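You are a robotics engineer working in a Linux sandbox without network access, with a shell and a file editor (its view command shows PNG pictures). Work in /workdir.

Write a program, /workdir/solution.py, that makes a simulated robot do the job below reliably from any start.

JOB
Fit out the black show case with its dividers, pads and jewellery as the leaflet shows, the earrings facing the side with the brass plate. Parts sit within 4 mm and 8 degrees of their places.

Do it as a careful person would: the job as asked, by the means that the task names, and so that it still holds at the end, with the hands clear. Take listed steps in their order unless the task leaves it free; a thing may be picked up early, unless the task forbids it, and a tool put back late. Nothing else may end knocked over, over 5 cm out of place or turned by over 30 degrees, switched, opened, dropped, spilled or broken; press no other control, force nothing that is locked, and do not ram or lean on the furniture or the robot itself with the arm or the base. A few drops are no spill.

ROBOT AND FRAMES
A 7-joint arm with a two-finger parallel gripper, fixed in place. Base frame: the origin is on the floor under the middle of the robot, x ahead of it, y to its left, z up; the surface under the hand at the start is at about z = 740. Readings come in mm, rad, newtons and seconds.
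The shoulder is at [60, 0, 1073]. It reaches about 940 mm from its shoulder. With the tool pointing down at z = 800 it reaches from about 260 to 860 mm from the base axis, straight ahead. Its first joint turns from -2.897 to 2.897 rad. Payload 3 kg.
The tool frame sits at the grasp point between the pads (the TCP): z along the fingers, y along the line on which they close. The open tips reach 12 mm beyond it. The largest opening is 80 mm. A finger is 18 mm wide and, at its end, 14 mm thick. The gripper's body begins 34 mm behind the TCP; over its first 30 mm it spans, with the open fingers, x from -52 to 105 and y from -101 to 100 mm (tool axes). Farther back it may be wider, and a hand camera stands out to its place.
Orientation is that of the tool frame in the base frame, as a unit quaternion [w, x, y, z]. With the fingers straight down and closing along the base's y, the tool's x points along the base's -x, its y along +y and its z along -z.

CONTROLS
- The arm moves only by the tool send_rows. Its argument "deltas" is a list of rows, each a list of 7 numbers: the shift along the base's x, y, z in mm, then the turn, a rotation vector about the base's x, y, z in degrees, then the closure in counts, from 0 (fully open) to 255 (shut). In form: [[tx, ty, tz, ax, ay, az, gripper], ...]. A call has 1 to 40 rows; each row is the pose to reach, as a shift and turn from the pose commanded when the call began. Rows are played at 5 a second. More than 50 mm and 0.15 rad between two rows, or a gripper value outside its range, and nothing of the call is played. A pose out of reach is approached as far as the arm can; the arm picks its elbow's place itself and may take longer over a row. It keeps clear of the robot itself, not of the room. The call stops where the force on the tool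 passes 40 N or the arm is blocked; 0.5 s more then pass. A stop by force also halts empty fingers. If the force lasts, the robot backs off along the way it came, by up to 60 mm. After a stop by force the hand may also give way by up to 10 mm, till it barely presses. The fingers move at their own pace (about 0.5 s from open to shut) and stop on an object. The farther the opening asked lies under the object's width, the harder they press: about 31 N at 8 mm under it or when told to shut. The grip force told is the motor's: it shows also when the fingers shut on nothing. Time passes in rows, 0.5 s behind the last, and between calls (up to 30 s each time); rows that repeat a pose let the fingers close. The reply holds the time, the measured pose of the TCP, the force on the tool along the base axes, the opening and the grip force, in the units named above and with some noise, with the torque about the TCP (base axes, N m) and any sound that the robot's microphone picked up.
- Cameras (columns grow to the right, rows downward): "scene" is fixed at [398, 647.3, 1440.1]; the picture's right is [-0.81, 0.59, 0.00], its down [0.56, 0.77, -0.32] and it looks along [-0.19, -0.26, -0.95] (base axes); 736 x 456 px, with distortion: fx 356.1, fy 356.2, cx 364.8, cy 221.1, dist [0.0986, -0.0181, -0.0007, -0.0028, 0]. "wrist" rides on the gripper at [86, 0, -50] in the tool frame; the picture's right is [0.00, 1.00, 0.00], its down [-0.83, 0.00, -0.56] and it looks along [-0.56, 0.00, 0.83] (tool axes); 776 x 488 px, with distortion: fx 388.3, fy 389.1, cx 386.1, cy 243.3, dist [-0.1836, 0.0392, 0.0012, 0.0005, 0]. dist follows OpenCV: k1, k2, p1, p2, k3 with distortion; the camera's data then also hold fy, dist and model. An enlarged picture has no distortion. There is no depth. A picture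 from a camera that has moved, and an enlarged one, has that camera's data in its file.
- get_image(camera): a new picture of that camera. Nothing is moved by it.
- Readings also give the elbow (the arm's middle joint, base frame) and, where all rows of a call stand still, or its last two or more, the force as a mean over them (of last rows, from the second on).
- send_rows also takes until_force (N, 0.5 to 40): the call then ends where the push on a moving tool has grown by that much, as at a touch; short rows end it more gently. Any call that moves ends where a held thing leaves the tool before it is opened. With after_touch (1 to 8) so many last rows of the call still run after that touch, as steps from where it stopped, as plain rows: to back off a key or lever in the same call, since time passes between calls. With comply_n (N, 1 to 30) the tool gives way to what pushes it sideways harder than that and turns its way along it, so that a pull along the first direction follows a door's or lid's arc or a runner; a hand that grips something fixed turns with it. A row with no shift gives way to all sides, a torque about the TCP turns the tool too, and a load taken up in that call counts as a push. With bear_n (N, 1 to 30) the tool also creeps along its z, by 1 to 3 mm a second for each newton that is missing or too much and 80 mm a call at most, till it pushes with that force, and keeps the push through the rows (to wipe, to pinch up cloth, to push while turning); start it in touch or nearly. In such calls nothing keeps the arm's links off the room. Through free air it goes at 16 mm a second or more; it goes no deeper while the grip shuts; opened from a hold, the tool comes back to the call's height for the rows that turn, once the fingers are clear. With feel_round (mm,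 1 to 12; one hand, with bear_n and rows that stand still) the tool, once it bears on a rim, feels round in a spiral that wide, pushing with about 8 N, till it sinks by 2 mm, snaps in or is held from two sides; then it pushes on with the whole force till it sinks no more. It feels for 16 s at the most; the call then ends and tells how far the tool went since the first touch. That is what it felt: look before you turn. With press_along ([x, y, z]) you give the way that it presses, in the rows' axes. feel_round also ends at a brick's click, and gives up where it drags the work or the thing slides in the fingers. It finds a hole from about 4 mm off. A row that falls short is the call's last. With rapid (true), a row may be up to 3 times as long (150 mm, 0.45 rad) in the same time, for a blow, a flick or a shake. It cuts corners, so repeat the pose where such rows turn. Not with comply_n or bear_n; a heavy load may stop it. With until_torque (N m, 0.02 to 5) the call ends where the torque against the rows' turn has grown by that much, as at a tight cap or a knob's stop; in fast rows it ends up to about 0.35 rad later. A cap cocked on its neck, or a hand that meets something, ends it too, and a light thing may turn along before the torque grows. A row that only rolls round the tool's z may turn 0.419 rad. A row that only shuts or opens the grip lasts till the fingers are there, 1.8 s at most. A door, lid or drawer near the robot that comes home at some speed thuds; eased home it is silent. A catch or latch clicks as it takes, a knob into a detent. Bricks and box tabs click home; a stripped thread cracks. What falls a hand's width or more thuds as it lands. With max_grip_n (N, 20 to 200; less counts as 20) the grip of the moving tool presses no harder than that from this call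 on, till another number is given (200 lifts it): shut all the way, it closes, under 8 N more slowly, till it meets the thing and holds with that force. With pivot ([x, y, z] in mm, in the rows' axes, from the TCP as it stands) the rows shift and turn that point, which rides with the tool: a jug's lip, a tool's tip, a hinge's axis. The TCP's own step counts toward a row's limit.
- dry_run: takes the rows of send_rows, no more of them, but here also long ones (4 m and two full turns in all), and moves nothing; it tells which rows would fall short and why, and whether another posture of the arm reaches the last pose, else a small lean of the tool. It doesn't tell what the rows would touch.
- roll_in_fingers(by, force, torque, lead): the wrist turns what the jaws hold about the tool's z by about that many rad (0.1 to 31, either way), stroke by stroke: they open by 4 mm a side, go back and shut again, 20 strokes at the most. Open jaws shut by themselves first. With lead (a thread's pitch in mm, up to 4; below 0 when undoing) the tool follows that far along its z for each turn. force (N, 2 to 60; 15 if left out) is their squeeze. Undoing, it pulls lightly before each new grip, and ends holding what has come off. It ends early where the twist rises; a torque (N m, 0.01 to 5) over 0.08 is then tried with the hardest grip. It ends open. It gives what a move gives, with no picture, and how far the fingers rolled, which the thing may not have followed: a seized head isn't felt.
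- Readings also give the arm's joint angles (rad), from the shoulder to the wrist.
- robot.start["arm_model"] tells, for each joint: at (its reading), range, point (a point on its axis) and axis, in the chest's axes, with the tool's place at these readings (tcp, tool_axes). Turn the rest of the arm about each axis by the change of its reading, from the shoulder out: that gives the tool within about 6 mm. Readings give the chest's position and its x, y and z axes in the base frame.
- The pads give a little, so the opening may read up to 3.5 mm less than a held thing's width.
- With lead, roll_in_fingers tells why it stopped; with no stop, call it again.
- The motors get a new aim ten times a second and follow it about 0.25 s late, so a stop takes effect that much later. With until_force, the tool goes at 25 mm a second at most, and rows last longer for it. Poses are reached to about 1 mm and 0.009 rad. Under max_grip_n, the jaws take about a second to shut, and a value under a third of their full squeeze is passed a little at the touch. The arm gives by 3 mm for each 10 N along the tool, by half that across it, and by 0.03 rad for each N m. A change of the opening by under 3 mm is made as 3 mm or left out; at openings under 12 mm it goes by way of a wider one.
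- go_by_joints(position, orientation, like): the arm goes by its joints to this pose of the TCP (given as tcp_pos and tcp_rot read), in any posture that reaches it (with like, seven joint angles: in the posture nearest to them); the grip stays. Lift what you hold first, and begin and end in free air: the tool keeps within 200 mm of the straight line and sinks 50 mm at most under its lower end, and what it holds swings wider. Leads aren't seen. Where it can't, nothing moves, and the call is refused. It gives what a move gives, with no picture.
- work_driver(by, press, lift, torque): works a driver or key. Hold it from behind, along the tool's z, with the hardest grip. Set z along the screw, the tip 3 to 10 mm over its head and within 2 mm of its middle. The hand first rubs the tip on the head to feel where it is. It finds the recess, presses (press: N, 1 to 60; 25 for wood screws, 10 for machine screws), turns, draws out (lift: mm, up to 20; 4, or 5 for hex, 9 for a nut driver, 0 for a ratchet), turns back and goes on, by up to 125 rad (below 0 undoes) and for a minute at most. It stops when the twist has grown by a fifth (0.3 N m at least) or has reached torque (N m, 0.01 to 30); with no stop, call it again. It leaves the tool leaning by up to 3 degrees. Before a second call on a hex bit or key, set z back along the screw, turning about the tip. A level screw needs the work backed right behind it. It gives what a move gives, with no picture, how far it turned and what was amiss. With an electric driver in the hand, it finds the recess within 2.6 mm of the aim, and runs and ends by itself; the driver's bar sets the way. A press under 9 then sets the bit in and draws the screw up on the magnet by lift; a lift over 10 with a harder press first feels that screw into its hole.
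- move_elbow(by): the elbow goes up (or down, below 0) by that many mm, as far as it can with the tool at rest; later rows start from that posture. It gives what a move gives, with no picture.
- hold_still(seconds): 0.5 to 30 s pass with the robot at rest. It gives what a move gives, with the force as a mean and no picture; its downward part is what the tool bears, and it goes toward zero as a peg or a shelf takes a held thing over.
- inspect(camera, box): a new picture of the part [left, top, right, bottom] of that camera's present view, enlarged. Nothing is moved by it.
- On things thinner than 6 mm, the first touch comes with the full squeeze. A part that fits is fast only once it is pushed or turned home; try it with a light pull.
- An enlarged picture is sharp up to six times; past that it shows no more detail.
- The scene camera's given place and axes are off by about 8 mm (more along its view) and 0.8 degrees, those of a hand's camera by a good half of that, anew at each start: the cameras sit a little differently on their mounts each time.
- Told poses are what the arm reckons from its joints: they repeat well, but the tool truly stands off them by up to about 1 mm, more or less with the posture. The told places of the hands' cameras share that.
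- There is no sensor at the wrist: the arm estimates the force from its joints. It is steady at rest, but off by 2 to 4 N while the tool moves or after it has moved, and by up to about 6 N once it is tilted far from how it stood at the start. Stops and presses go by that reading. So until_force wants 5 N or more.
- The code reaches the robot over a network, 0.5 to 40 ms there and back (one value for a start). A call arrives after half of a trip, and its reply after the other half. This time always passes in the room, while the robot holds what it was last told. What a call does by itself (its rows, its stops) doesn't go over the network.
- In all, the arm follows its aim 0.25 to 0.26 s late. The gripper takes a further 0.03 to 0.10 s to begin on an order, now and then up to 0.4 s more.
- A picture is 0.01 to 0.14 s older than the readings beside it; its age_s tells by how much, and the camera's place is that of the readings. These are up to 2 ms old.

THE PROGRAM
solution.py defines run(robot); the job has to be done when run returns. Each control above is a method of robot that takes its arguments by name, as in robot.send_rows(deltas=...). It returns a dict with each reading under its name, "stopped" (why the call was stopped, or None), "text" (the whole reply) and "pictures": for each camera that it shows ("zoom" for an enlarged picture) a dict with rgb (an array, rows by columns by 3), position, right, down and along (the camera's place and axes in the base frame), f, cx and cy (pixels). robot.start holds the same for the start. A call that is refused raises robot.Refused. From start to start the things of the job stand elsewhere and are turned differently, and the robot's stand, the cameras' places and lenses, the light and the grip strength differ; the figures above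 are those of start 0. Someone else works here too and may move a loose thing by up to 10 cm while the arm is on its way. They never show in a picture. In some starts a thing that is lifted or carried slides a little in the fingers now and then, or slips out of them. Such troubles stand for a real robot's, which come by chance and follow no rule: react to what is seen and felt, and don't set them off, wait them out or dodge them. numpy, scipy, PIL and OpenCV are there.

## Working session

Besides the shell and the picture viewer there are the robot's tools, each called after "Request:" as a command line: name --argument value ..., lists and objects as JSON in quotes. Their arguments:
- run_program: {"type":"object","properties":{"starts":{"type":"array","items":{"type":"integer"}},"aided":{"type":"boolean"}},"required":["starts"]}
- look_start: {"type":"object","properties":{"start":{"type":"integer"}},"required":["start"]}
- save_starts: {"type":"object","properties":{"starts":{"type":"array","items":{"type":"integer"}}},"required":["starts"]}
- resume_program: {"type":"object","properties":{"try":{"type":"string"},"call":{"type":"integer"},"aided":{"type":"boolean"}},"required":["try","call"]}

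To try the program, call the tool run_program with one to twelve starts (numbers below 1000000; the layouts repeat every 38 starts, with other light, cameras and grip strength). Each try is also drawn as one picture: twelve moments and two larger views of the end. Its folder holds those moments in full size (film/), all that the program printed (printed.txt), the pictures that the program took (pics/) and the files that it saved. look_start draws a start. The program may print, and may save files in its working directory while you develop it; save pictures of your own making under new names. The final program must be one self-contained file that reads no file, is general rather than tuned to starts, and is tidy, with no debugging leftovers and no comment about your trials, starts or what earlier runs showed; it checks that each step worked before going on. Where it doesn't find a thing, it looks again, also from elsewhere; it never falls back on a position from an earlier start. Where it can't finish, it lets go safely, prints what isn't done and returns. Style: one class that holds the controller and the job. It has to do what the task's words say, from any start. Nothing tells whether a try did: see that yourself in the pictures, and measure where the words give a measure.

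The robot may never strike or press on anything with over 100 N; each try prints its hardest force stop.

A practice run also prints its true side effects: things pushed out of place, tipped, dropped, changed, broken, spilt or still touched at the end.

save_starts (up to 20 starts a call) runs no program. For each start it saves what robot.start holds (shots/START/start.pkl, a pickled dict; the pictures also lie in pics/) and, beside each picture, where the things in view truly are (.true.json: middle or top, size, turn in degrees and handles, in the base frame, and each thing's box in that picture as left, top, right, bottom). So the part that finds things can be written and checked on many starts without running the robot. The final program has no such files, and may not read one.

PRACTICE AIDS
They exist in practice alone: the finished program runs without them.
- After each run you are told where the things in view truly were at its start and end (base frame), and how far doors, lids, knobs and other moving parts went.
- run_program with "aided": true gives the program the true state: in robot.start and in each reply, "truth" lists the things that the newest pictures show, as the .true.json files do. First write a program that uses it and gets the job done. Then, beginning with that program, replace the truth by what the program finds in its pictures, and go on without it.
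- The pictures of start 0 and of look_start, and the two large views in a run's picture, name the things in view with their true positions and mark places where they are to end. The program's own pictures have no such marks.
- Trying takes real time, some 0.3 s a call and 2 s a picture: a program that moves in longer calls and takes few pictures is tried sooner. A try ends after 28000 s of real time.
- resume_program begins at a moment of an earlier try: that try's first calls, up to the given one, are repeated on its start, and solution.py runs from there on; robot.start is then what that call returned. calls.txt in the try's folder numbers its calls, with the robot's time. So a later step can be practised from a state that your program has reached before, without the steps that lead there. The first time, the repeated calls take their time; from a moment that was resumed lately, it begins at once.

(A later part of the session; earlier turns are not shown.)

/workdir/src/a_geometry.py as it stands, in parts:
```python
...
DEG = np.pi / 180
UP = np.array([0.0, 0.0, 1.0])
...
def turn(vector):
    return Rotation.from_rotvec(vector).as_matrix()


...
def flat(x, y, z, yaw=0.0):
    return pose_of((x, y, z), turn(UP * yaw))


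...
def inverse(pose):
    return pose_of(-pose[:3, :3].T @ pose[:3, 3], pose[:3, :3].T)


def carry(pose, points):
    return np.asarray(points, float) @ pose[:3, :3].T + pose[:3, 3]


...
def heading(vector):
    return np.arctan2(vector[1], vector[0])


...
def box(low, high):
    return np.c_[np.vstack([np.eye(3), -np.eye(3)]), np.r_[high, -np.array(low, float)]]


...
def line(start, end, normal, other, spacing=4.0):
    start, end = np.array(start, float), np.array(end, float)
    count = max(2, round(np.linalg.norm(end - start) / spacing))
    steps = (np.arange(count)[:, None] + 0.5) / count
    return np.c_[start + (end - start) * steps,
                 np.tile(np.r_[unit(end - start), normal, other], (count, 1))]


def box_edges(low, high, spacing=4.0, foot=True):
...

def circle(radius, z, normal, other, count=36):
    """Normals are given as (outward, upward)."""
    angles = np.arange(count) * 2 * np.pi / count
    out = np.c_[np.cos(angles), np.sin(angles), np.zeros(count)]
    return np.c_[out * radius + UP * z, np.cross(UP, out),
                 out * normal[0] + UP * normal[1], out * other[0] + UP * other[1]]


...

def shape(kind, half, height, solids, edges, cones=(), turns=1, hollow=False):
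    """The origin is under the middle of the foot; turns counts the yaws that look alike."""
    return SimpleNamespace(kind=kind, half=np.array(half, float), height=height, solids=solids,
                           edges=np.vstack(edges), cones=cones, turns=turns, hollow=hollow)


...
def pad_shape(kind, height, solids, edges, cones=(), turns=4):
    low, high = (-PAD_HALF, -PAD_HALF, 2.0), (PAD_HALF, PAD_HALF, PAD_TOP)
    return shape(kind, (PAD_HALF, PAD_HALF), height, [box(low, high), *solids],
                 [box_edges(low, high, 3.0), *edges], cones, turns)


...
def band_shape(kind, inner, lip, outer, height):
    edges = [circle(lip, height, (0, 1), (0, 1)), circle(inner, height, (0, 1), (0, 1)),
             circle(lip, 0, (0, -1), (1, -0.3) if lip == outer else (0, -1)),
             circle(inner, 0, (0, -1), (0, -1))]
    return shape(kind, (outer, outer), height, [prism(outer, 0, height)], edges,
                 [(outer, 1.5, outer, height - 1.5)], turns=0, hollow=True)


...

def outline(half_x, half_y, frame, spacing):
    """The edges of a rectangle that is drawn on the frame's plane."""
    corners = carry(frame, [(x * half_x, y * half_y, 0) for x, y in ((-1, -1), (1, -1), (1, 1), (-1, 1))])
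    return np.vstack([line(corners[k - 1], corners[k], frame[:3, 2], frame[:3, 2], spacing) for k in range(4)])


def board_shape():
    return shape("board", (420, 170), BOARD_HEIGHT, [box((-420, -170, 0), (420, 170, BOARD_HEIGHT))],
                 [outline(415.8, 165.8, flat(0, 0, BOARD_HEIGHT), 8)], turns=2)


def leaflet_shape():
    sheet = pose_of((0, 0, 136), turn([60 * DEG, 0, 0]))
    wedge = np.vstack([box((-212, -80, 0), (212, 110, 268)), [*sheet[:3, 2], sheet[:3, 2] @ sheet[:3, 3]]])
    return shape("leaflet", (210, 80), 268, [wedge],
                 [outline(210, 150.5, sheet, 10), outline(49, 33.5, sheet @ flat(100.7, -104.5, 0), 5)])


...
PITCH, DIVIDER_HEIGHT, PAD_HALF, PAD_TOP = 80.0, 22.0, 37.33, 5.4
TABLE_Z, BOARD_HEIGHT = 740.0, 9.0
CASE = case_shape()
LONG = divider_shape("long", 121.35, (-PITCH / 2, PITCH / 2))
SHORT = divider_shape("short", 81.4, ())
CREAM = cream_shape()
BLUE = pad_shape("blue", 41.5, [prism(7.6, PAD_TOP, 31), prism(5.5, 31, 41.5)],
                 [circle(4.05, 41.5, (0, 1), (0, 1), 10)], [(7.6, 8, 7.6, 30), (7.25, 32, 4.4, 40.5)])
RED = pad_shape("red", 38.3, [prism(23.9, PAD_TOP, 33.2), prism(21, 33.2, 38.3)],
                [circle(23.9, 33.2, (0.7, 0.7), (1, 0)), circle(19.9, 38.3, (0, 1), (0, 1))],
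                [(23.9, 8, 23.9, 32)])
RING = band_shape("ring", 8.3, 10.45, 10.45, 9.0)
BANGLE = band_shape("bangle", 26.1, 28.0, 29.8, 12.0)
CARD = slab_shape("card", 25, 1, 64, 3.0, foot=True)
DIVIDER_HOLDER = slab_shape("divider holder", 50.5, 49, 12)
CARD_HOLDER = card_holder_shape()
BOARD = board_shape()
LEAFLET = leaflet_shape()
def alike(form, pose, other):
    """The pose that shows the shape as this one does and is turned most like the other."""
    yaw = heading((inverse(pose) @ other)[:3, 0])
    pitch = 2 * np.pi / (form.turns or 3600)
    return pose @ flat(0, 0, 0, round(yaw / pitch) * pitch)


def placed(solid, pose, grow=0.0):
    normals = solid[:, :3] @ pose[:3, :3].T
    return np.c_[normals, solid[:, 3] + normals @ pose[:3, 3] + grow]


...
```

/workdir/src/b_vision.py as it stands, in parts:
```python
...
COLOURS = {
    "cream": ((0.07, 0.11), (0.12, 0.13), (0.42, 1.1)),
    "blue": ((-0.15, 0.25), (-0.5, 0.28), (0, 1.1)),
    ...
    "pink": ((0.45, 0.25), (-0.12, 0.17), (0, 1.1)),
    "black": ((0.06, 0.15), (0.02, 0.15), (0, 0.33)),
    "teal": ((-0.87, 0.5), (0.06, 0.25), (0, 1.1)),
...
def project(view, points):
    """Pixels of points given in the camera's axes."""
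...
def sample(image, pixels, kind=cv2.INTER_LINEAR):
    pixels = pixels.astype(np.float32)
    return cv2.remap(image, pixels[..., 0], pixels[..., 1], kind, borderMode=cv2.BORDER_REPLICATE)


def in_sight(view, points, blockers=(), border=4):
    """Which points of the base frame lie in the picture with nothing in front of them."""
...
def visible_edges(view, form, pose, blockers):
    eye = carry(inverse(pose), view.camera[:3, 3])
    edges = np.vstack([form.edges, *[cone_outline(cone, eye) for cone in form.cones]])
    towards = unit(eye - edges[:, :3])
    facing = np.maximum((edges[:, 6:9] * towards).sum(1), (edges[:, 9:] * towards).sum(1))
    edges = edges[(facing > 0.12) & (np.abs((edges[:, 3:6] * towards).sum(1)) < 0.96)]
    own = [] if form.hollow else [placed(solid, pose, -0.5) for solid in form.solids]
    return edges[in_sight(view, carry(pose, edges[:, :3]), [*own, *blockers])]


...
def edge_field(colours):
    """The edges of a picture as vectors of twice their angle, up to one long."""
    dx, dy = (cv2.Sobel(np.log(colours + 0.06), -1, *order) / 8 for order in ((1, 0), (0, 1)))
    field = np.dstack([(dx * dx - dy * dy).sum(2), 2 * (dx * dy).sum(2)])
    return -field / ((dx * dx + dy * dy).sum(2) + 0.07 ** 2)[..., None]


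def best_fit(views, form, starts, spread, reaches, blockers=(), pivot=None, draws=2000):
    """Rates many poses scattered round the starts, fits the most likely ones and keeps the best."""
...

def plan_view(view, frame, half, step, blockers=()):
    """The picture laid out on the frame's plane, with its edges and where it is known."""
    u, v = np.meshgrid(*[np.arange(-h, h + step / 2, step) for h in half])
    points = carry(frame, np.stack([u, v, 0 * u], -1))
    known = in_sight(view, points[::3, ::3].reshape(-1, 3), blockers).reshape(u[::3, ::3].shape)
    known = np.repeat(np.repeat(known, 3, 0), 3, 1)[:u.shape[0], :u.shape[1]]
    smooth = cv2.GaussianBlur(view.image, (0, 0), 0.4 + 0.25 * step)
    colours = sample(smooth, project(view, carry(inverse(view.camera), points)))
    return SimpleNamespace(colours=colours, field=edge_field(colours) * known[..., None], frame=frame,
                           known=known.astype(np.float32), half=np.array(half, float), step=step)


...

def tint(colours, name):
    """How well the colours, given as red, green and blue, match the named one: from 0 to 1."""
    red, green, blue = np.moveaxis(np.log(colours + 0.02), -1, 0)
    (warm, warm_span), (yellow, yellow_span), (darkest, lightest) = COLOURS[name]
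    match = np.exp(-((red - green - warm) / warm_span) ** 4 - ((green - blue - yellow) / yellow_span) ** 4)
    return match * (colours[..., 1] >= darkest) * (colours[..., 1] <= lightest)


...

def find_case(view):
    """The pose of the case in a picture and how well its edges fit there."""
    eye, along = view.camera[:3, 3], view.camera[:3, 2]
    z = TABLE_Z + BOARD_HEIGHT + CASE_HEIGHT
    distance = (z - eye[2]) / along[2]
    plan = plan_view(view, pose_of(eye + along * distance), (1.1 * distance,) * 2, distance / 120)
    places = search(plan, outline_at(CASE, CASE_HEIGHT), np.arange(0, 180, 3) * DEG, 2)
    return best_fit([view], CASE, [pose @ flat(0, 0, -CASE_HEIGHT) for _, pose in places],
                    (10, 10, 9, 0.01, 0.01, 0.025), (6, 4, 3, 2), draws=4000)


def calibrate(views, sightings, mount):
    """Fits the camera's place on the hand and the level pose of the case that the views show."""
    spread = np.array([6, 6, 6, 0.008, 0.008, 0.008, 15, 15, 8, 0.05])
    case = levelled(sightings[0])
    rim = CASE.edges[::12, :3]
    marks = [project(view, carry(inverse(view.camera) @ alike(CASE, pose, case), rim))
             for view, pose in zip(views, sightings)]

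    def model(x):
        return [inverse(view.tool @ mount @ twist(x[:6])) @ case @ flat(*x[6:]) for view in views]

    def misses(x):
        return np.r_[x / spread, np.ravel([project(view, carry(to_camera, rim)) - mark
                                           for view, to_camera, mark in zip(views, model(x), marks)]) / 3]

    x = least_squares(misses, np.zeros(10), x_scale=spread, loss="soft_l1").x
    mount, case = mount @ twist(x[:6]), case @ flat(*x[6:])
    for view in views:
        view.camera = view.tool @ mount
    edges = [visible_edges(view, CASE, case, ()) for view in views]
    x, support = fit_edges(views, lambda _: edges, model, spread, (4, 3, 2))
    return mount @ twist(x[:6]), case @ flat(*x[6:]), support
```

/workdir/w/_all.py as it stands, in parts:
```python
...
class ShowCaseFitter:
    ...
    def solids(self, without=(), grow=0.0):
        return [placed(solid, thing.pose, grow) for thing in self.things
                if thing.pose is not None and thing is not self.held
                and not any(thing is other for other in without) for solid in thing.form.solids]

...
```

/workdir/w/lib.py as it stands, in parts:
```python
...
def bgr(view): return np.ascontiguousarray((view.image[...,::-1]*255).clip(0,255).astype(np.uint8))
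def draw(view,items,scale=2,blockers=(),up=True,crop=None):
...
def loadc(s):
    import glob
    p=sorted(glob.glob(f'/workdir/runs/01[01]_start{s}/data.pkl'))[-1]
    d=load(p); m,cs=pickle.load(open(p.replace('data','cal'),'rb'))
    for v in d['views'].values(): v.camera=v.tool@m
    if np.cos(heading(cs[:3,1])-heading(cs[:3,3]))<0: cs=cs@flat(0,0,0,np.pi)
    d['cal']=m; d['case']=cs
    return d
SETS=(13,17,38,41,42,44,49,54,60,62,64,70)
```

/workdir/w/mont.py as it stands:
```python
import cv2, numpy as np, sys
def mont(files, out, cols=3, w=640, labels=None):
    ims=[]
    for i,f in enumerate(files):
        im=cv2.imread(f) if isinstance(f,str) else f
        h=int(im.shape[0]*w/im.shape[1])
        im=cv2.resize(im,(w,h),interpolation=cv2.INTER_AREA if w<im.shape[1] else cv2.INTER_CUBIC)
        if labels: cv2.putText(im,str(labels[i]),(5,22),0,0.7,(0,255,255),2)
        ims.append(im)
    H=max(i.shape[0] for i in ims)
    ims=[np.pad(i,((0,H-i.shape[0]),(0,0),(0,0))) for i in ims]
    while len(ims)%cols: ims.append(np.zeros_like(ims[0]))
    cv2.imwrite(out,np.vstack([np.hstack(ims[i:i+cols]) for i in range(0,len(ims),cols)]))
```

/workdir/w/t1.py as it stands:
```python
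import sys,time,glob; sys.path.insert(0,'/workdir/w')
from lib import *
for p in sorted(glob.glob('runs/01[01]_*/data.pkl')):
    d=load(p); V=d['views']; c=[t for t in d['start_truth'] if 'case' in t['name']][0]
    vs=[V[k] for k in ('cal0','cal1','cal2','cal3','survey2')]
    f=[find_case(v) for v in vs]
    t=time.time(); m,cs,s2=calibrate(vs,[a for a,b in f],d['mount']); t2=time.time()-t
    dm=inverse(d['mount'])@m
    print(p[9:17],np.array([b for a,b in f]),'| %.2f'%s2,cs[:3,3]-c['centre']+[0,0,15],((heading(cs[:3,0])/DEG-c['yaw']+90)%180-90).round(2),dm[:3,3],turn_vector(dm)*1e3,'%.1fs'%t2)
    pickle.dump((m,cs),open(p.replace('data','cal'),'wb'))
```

```bash
cd /workdir; python - <<'EOF'
s=open('src/b_vision.py').read()
i=s.index('def plan_view'); j=s.index('def tint')
s=s[:i]+'''def plan_view(view, z, step, blockers=()):
    """The picture laid out on a level plane: its colours, its edges and where it is known."""
    eye, along = view.camera[:3, 3], view.camera[:3, 2]
    distance = (z - eye[2]) / min(along[2], -0.6)
    frame = flat(*(eye + along * distance)[:2], z, heading(view.camera[:3, 0]))
    half = np.array([1.15, 0.8]) * distance
    u, v = np.meshgrid(*[np.arange(-h, h, step) for h in half])
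    points = carry(frame, np.stack([u, v, 0 * u], -1))
    known = in_sight(view, points[::3, ::3].reshape(-1, 3), blockers).reshape(u[::3, ::3].shape)
    known = np.repeat(np.repeat(known, 3, 0), 3, 1)[:u.shape[0], :u.shape[1]].astype(np.float32)
    smooth = cv2.GaussianBlur(view.image, (0, 0), 0.4 + 100 * step / distance)
    colours = sample(smooth, project(view, carry(inverse(view.camera), points)))
    return SimpleNamespace(colours=colours, field=edge_field(colours) * known[..., None], known=known,
                           corner=frame @ flat(*-half, 0))


def search(view, form, floor, colour, count, blockers=()):
    """The most likely places of a shape that stands on a level floor, as (score, pose).

    A place scores for edges along the shape's outline, and for the colour just within it only.
    """
    size = np.hypot(*form.half)
    step = 0.33 * np.sqrt(size)
    edges = form.outline
    plan = plan_view(view, floor + edges[0, 2], step, blockers)
    paint = (tint(plan.colours, colour) * plan.known).astype(np.float32) if colour else 0 * plan.known
    layers, reach = (*plan.field.transpose(2, 0, 1), plan.known, paint), int(size / step) + 5
    best, best_yaw = np.full(paint.shape, -9, np.float32), np.zeros(paint.shape)
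    for yaw in np.arange(0, 2 * np.pi / form.turns, 1.6 * step / size) if form.turns else [0.0]:
        points, tangents = edges[:, :3] @ turn(UP * yaw).T / step, edges[:, 3:6] @ turn(UP * yaw).T
        angles, inward = 2 * heading(tangents.T), 2.2 * np.cross(UP, tangents)
        kernels = np.zeros((4, 2 * reach + 1, 2 * reach + 1), np.float32)
        for layer, offset, weights in ((0, 0, np.cos(angles)), (1, 0, np.sin(angles)), (2, 0, 1),
                                       (3, inward, 1), (3, -inward, -1)):
            cells = np.round(points + offset).astype(int) + reach
            np.add.at(kernels[layer], (cells[:, 1], cells[:, 0]), weights / len(edges))
        cosine, sine, seen, painted = (cv2.filter2D(layer, -1, kernel, borderType=cv2.BORDER_CONSTANT)
                                       for layer, kernel in zip(layers, kernels))
        score = (cosine + sine + painted) / np.maximum(seen, 0.8)
        best_yaw[score > best] = yaw
        best = np.maximum(best, score)
    found = []
    for _ in range(count):
        row, column = np.unravel_index(best.argmax(), best.shape)
        yaw = best_yaw[row, column]
        found.append((best[row, column], plan.corner @ flat(column * step, row * step, -edges[0, 2], yaw)))
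        taken = cv2.boxPoints(((float(column), float(row)), tuple((2 * form.half + 10) / step), yaw / DEG))
        cv2.fillConvexPoly(best, taken.astype(np.int32), -9)
    return found


'''+s[j:]
i=s.index('def find_case'); j=s.index('def calibrate')
s=s[:i]+'''def find_case(view, blockers=()):
    """The pose of the case in a picture and how well its edges fit there."""
    places = search(view, CASE, TABLE_Z + BOARD_HEIGHT, "black", 2, blockers)
    return best_fit([view], CASE, [pose for _, pose in places], (10, 10, 9, 0.01, 0.01, 0.025),
                    (6, 4, 3, 2), blockers, draws=4000)


'''+s[j:]
s=s.replace('''    "cream":''','''    "cloth": ((0.27, 0.1), (0.15, 0.1), (0, 1.1)),
    "cream":''')
s=s.replace('(0.02, 0.15), (0, 0.33))','(0.02, 0.12), (0, 0.42))').replace('"black": ((0.06, 0.15)','"black": ((0.06, 0.13)')
open('src/b_vision.py','w').write(s)

s=open('src/a_geometry.py').read()
i=s.index('def outline('); j=s.index('def board_shape')
s=s[:i]+s[j:]
s=s.replace('outline(415.8','rectangle(415.8').replace('outline(210','rectangle(210').replace('outline(49,','rectangle(49,')
s=s.replace('''def circle(''','''def rectangle(half_x, half_y, frame, spacing):
    """The edges of a rectangle that is drawn on the frame's plane."""
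    corners = carry(frame, [(x * half_x, y * half_y, 0) for x, y in ((-1, -1), (1, -1), (1, 1), (-1, 1))])
    return np.vstack([line(corners[k - 1], corners[k], frame[:3, 2], frame[:3, 2], spacing) for k in range(4)])


def circle(''')
s=s.replace('''def shape(kind, half, height, solids, edges, cones=(), turns=1, hollow=False):
    """The origin is under the middle of the foot; turns counts the yaws that look alike."""
    return SimpleNamespace(kind=kind, half=np.array(half, float), height=height, solids=solids,
                           edges=np.vstack(edges), cones=cones, turns=turns, hollow=hollow)''','''def shape(kind, half, height, solids, edges, cones=(), turns=1, outline=None):
    """The origin is under the middle of the foot.

    turns counts the yaws that look alike (0 for a band); the outline is what shows from above.
    """
    outline = rectangle(*half, flat(0, 0, height), 3) if outline is None else outline
    return SimpleNamespace(kind=kind, half=np.array(half, float), height=height, solids=solids,
                           edges=np.vstack(edges), cones=cones, turns=turns, outline=outline)''')
s=s.replace("[box_edges(low, high, 3.0), *edges], cones, turns)","[box_edges(low, high, 3.0), *edges], cones, turns,\n                 rectangle(PAD_HALF, PAD_HALF, flat(0, 0, PAD_TOP), 3))")
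s=s.replace("turns=0, hollow=True)","0, np.vstack(edges[:2]))")
s=s.replace('''    return shape("board", (420, 170), BOARD_HEIGHT, [box((-420, -170, 0), (420, 170, BOARD_HEIGHT))],
                 [rectangle(415.8, 165.8, flat(0, 0, BOARD_HEIGHT), 8)], turns=2)''','''    cloth = rectangle(415.8, 165.8, flat(0, 0, BOARD_HEIGHT), 8)
    return shape("board", (420, 170), BOARD_HEIGHT, [box((-420, -170, 0), (420, 170, BOARD_HEIGHT))],
                 [cloth], turns=2, outline=cloth)''')
open('src/a_geometry.py','w').write(s)
s=open('src/b_vision.py').read()
s=s.replace("own = [] if form.hollow else [placed(solid, pose, -0.5) for solid in form.solids]","own = [placed(solid, pose, -0.5) for solid in form.solids if form.turns]")
open('src/b_vision.py','w').write(s)
EOF
cat > w/t6.py <<'EOF'
import sys,time,glob; sys.path.insert(0,'/workdir/w')
from lib import *
def cands(views,form,z,colour,count,blk,B=None):
    out=[]
    for v in views: out+=[(s,p,v) for s,p in search(v,form,z,colour,count,blk)]
    if B is not None: out=[c for c in out if (np.abs((inverse(B)@c[1])[:2,3])<BOARD.half+130).all()]
    return sorted(out,key=lambda c:-c[0])
ims=[]
for s in map(int,sys.argv[1:]) if sys.argv[1:] else SETS:
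    t0=time.time()
    d=loadc(s); V=d['views']; C=d['case']; vs=[V[k] for k in ('survey0','survey1','survey2')]
    blk=[placed(so,C) for so in CASE.solids]
    c=cands(vs[2:],BOARD,C[2,3]-9,'cloth',1,blk)
    B,sb=best_fit(vs,BOARD,[c[0][1]],(8,8,.5,.001,.001,.02),(8,4,2),blk,draws=500)
    B=alike(BOARD,B,C)
    allv=vs+[V['cal0'],V['sweep']]
    L,sl=best_fit(allv,LEAFLET,[B@flat(0,310,0)],(90,50,.5,.001,.001,.3),(32,16,8,4,2),blk,draws=4000)
    o='%d board %.2f %.2f'%(s,c[0][0],sb)
    blk+=[placed(so,L) for so in LEAFLET.solids]
    for form,colr,n in ((DIVIDER_HOLDER,'wood',1),(CARD_HOLDER,'wood',1),(BLUE,'blue',2),(RED,'red',1),(CREAM,'cream',3),(BANGLE,None,2),(RING,None,2)):
        c=cands(vs,form,C[2,3],colr,n+2,blk,B); acc=[]
        for sc,p,v in c:
            if all(np.linalg.norm(p[:2,3]-q[:2,3])>form.half.min()*1.5 for _,q,_ in acc): acc.append((sc,p,v))
        T=np.array([t['centre'][:2] for t in d['start_truth']])
        o+=' %s:'%form.kind[:6]+','.join('%.2f'%sc+('(%d)'%np.hypot(*(T-p[:2,3]).T).min() if i<n and 'hold' not in form.kind and form is not RED else '') for i,(sc,p,_) in enumerate(acc[:n+1]))
        for sc,p,_ in acc[:n]: blk+=[placed(so,p,2) for so in form.solids]
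        if form is DIVIDER_HOLDER:
            for y,f in ((-140,LONG),(-175,SHORT),(-210,SHORT)): blk+=[placed(f.solids[0],B@flat(0,y+65,14),1)]
        if form is CARD_HOLDER:
            for x in (195,280,365): blk+=[placed(CARD.solids[0],B@flat(x,110,13),4)]
        if form is RING:
            for sc,p,v in acc[1:4]:
                im=draw(v,[(RING,p,(0,0,0))],4,crop=18); px=(project(v,carry(inverse(v.camera)@p,(0,0,9)))); im=cv2.getRectSubPix(bgr(v),(60,60),tuple(map(float,px)))[::-1,::-1].copy(); ims.append((im,'%d %.2f'%(s,sc)))
    print(o,'%.1fs'%(time.time()-t0))
mont([a for a,b in ims],'w/m.png',9,160,[b for a,b in ims])
EOF
time python w/t6.py; python w/t1.py | cut -c1-60
```

```text
13 board 1.18 0.78 divide:0.96,0.75 card h:1.27,1.21 blue:1.87(0),1.87(1),0.96 red:1.83,0.96 cream:2.14(1),1.90(0),1.62(3),0.94 bangle:0.95(3),0.79(2),0.54 ring:0.92(0),0.55(3),0.47 11.8s
17 board 1.38 0.97 divide:1.01,0.73 card h:1.24,1.23 blue:1.88(0),1.87(0),0.92 red:1.79,0.92 cream:1.91(1),1.91(0),1.88(1),0.69 bangle:0.95(2),0.94(3),0.53 ring:0.92(1),0.52(3),0.50 13.3s
38 board 1.30 0.91 divide:0.94,0.70 card h:1.20,1.01 blue:1.86(1),1.86(0),0.95 red:1.82,0.95 cream:1.92(2),1.91(1),1.86(0),0.93 bangle:0.95(2),0.91(4),0.56 ring:0.91(0),0.87(0),0.56 14.0s
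41 board 1.22 0.85 divide:0.92,0.90 card h:1.34,1.06 blue:1.85(0),1.81(0),0.96 red:1.75,0.96 cream:1.95(2),1.91(1),1.49(6),0.91 bangle:0.94(2),0.85(2),0.51 ring:0.90(0),0.87(1),0.53 14.3s
42 board 1.11 0.83 divide:0.90,0.77 card h:1.36,1.20 blue:1.86(1),1.85(0),0.91 red:1.79,0.91 cream:1.91(0),1.77(1),1.55(1),0.91 bangle:0.92(2),0.85(2),0.51 ring:0.86(0),0.86(1),0.51 14.1s
44 board 1.27 0.93 divide:0.98,0.72 card h:1.30,1.17 blue:1.83(1),1.83(0),0.96 red:1.77,0.96 cream:1.90(2),1.88(1),1.73(9),1.02 bangle:0.94(2),0.82(2),0.53 ring:0.93(0),0.88(0),0.58 14.5s
49 board 1.09 0.86 divide:0.90,0.69 card h:1.22,0.97 blue:1.87(0),1.84(1),0.95 red:1.82,0.95 cream:1.95(0),1.95(1),1.92(0),0.96 bangle:0.92(2),0.92(3),0.58 ring:0.87(2),0.80(2),0.55 13.2s
54 board 1.36 0.88 divide:0.91,0.80 card h:1.41,1.38 blue:1.87(1),1.87(0),0.96 red:1.72,0.96 cream:1.88(1),1.83(2),1.38(5),1.01 bangle:0.92(3),0.87(5),0.55 ring:0.92(1),0.91(1),0.49 13.1s
60 board 1.25 0.93 divide:0.96,0.71 card h:1.37,1.06 blue:1.89(1),1.84(2),0.95 red:1.81,0.95 cream:1.94(1),1.94(1),1.93(0),0.82 bangle:0.95(2),0.93(2),0.56 ring:0.91(1),0.73(2),0.54 12.7s
62 board 1.27 0.87 divide:0.95,0.80 card h:1.22,1.20 blue:1.88(1),1.83(0),0.97 red:1.74,0.97 cream:1.96(1),1.92(1),1.91(1),0.98 bangle:0.90(3),0.84(3),0.50 ring:0.90(1),0.85(1),0.63 14.8s
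64 board 1.28 0.87 divide:0.92,0.75 card h:1.18,1.07 blue:1.87(0),1.86(0),0.95 red:1.84,0.95 cream:1.93(1),1.93(2),1.82(1),1.00 bangle:0.93(3),0.84(2),0.53 ring:0.90(1),0.76(2),0.49 13.9s
70 board 1.14 0.87 divide:0.92,0.73 card h:1.34,1.30 blue:1.87(2),1.86(1),0.95 red:1.74,0.95 cream:1.92(0),1.88(0),1.84(0),0.92 bangle:0.94(4),0.85(2),0.56 ring:0.91(1),0.90(0),0.42 14.0s
start13/ [0.95 0.92 0.72 0.79 0.87] | 0.85 [-0.92 -0.28 -1.1
start17/ [0.94 0.93 0.71 0.81 0.89] | 0.88 [-0.   -0.41 -0.0
start38/ [0.94 0.93 0.72 0.72 0.91] | 0.83 [-0.24 -0.14 -0.8
start41/ [0.86 0.91 0.79 0.73 0.93] | 0.82 [-0.58  0.02 -0.9
start42/ [0.94 0.88 0.83 0.76 0.9 ] | 0.84 [-0.46  0.84 -0.2
start44/ [0.96 0.95 0.91 0.83 0.9 ] | 0.89 [-0.47  0.06 -0.8
start49/ [0.95 0.88 0.86 0.8  0.93] | 0.86 [ 0.03  0.56 -0.8
start54/ [0.94 0.92 0.92 0.79 0.95] | 0.88 [ 0.13 -0.46  0.1
start60/ [0.95 0.93 0.88 0.58 0.93] | 0.87 [-0.58 -0.34 -1.8
start62/ [0.97 0.94 0.87 0.82 0.93] | 0.89 [ 0.51  0.3  -0.9
start64/ [0.95 0.96 0.87 0.58 0.94] | 0.88 [-1.03 -0.03 -1.6
start70/ [0.95 0.91 0.84 0.8  0.92] | 0.86 [-0.54 -0.79 -0.7
real	2m43.987s
user	2m53.135s
sys	0m1.073s
```

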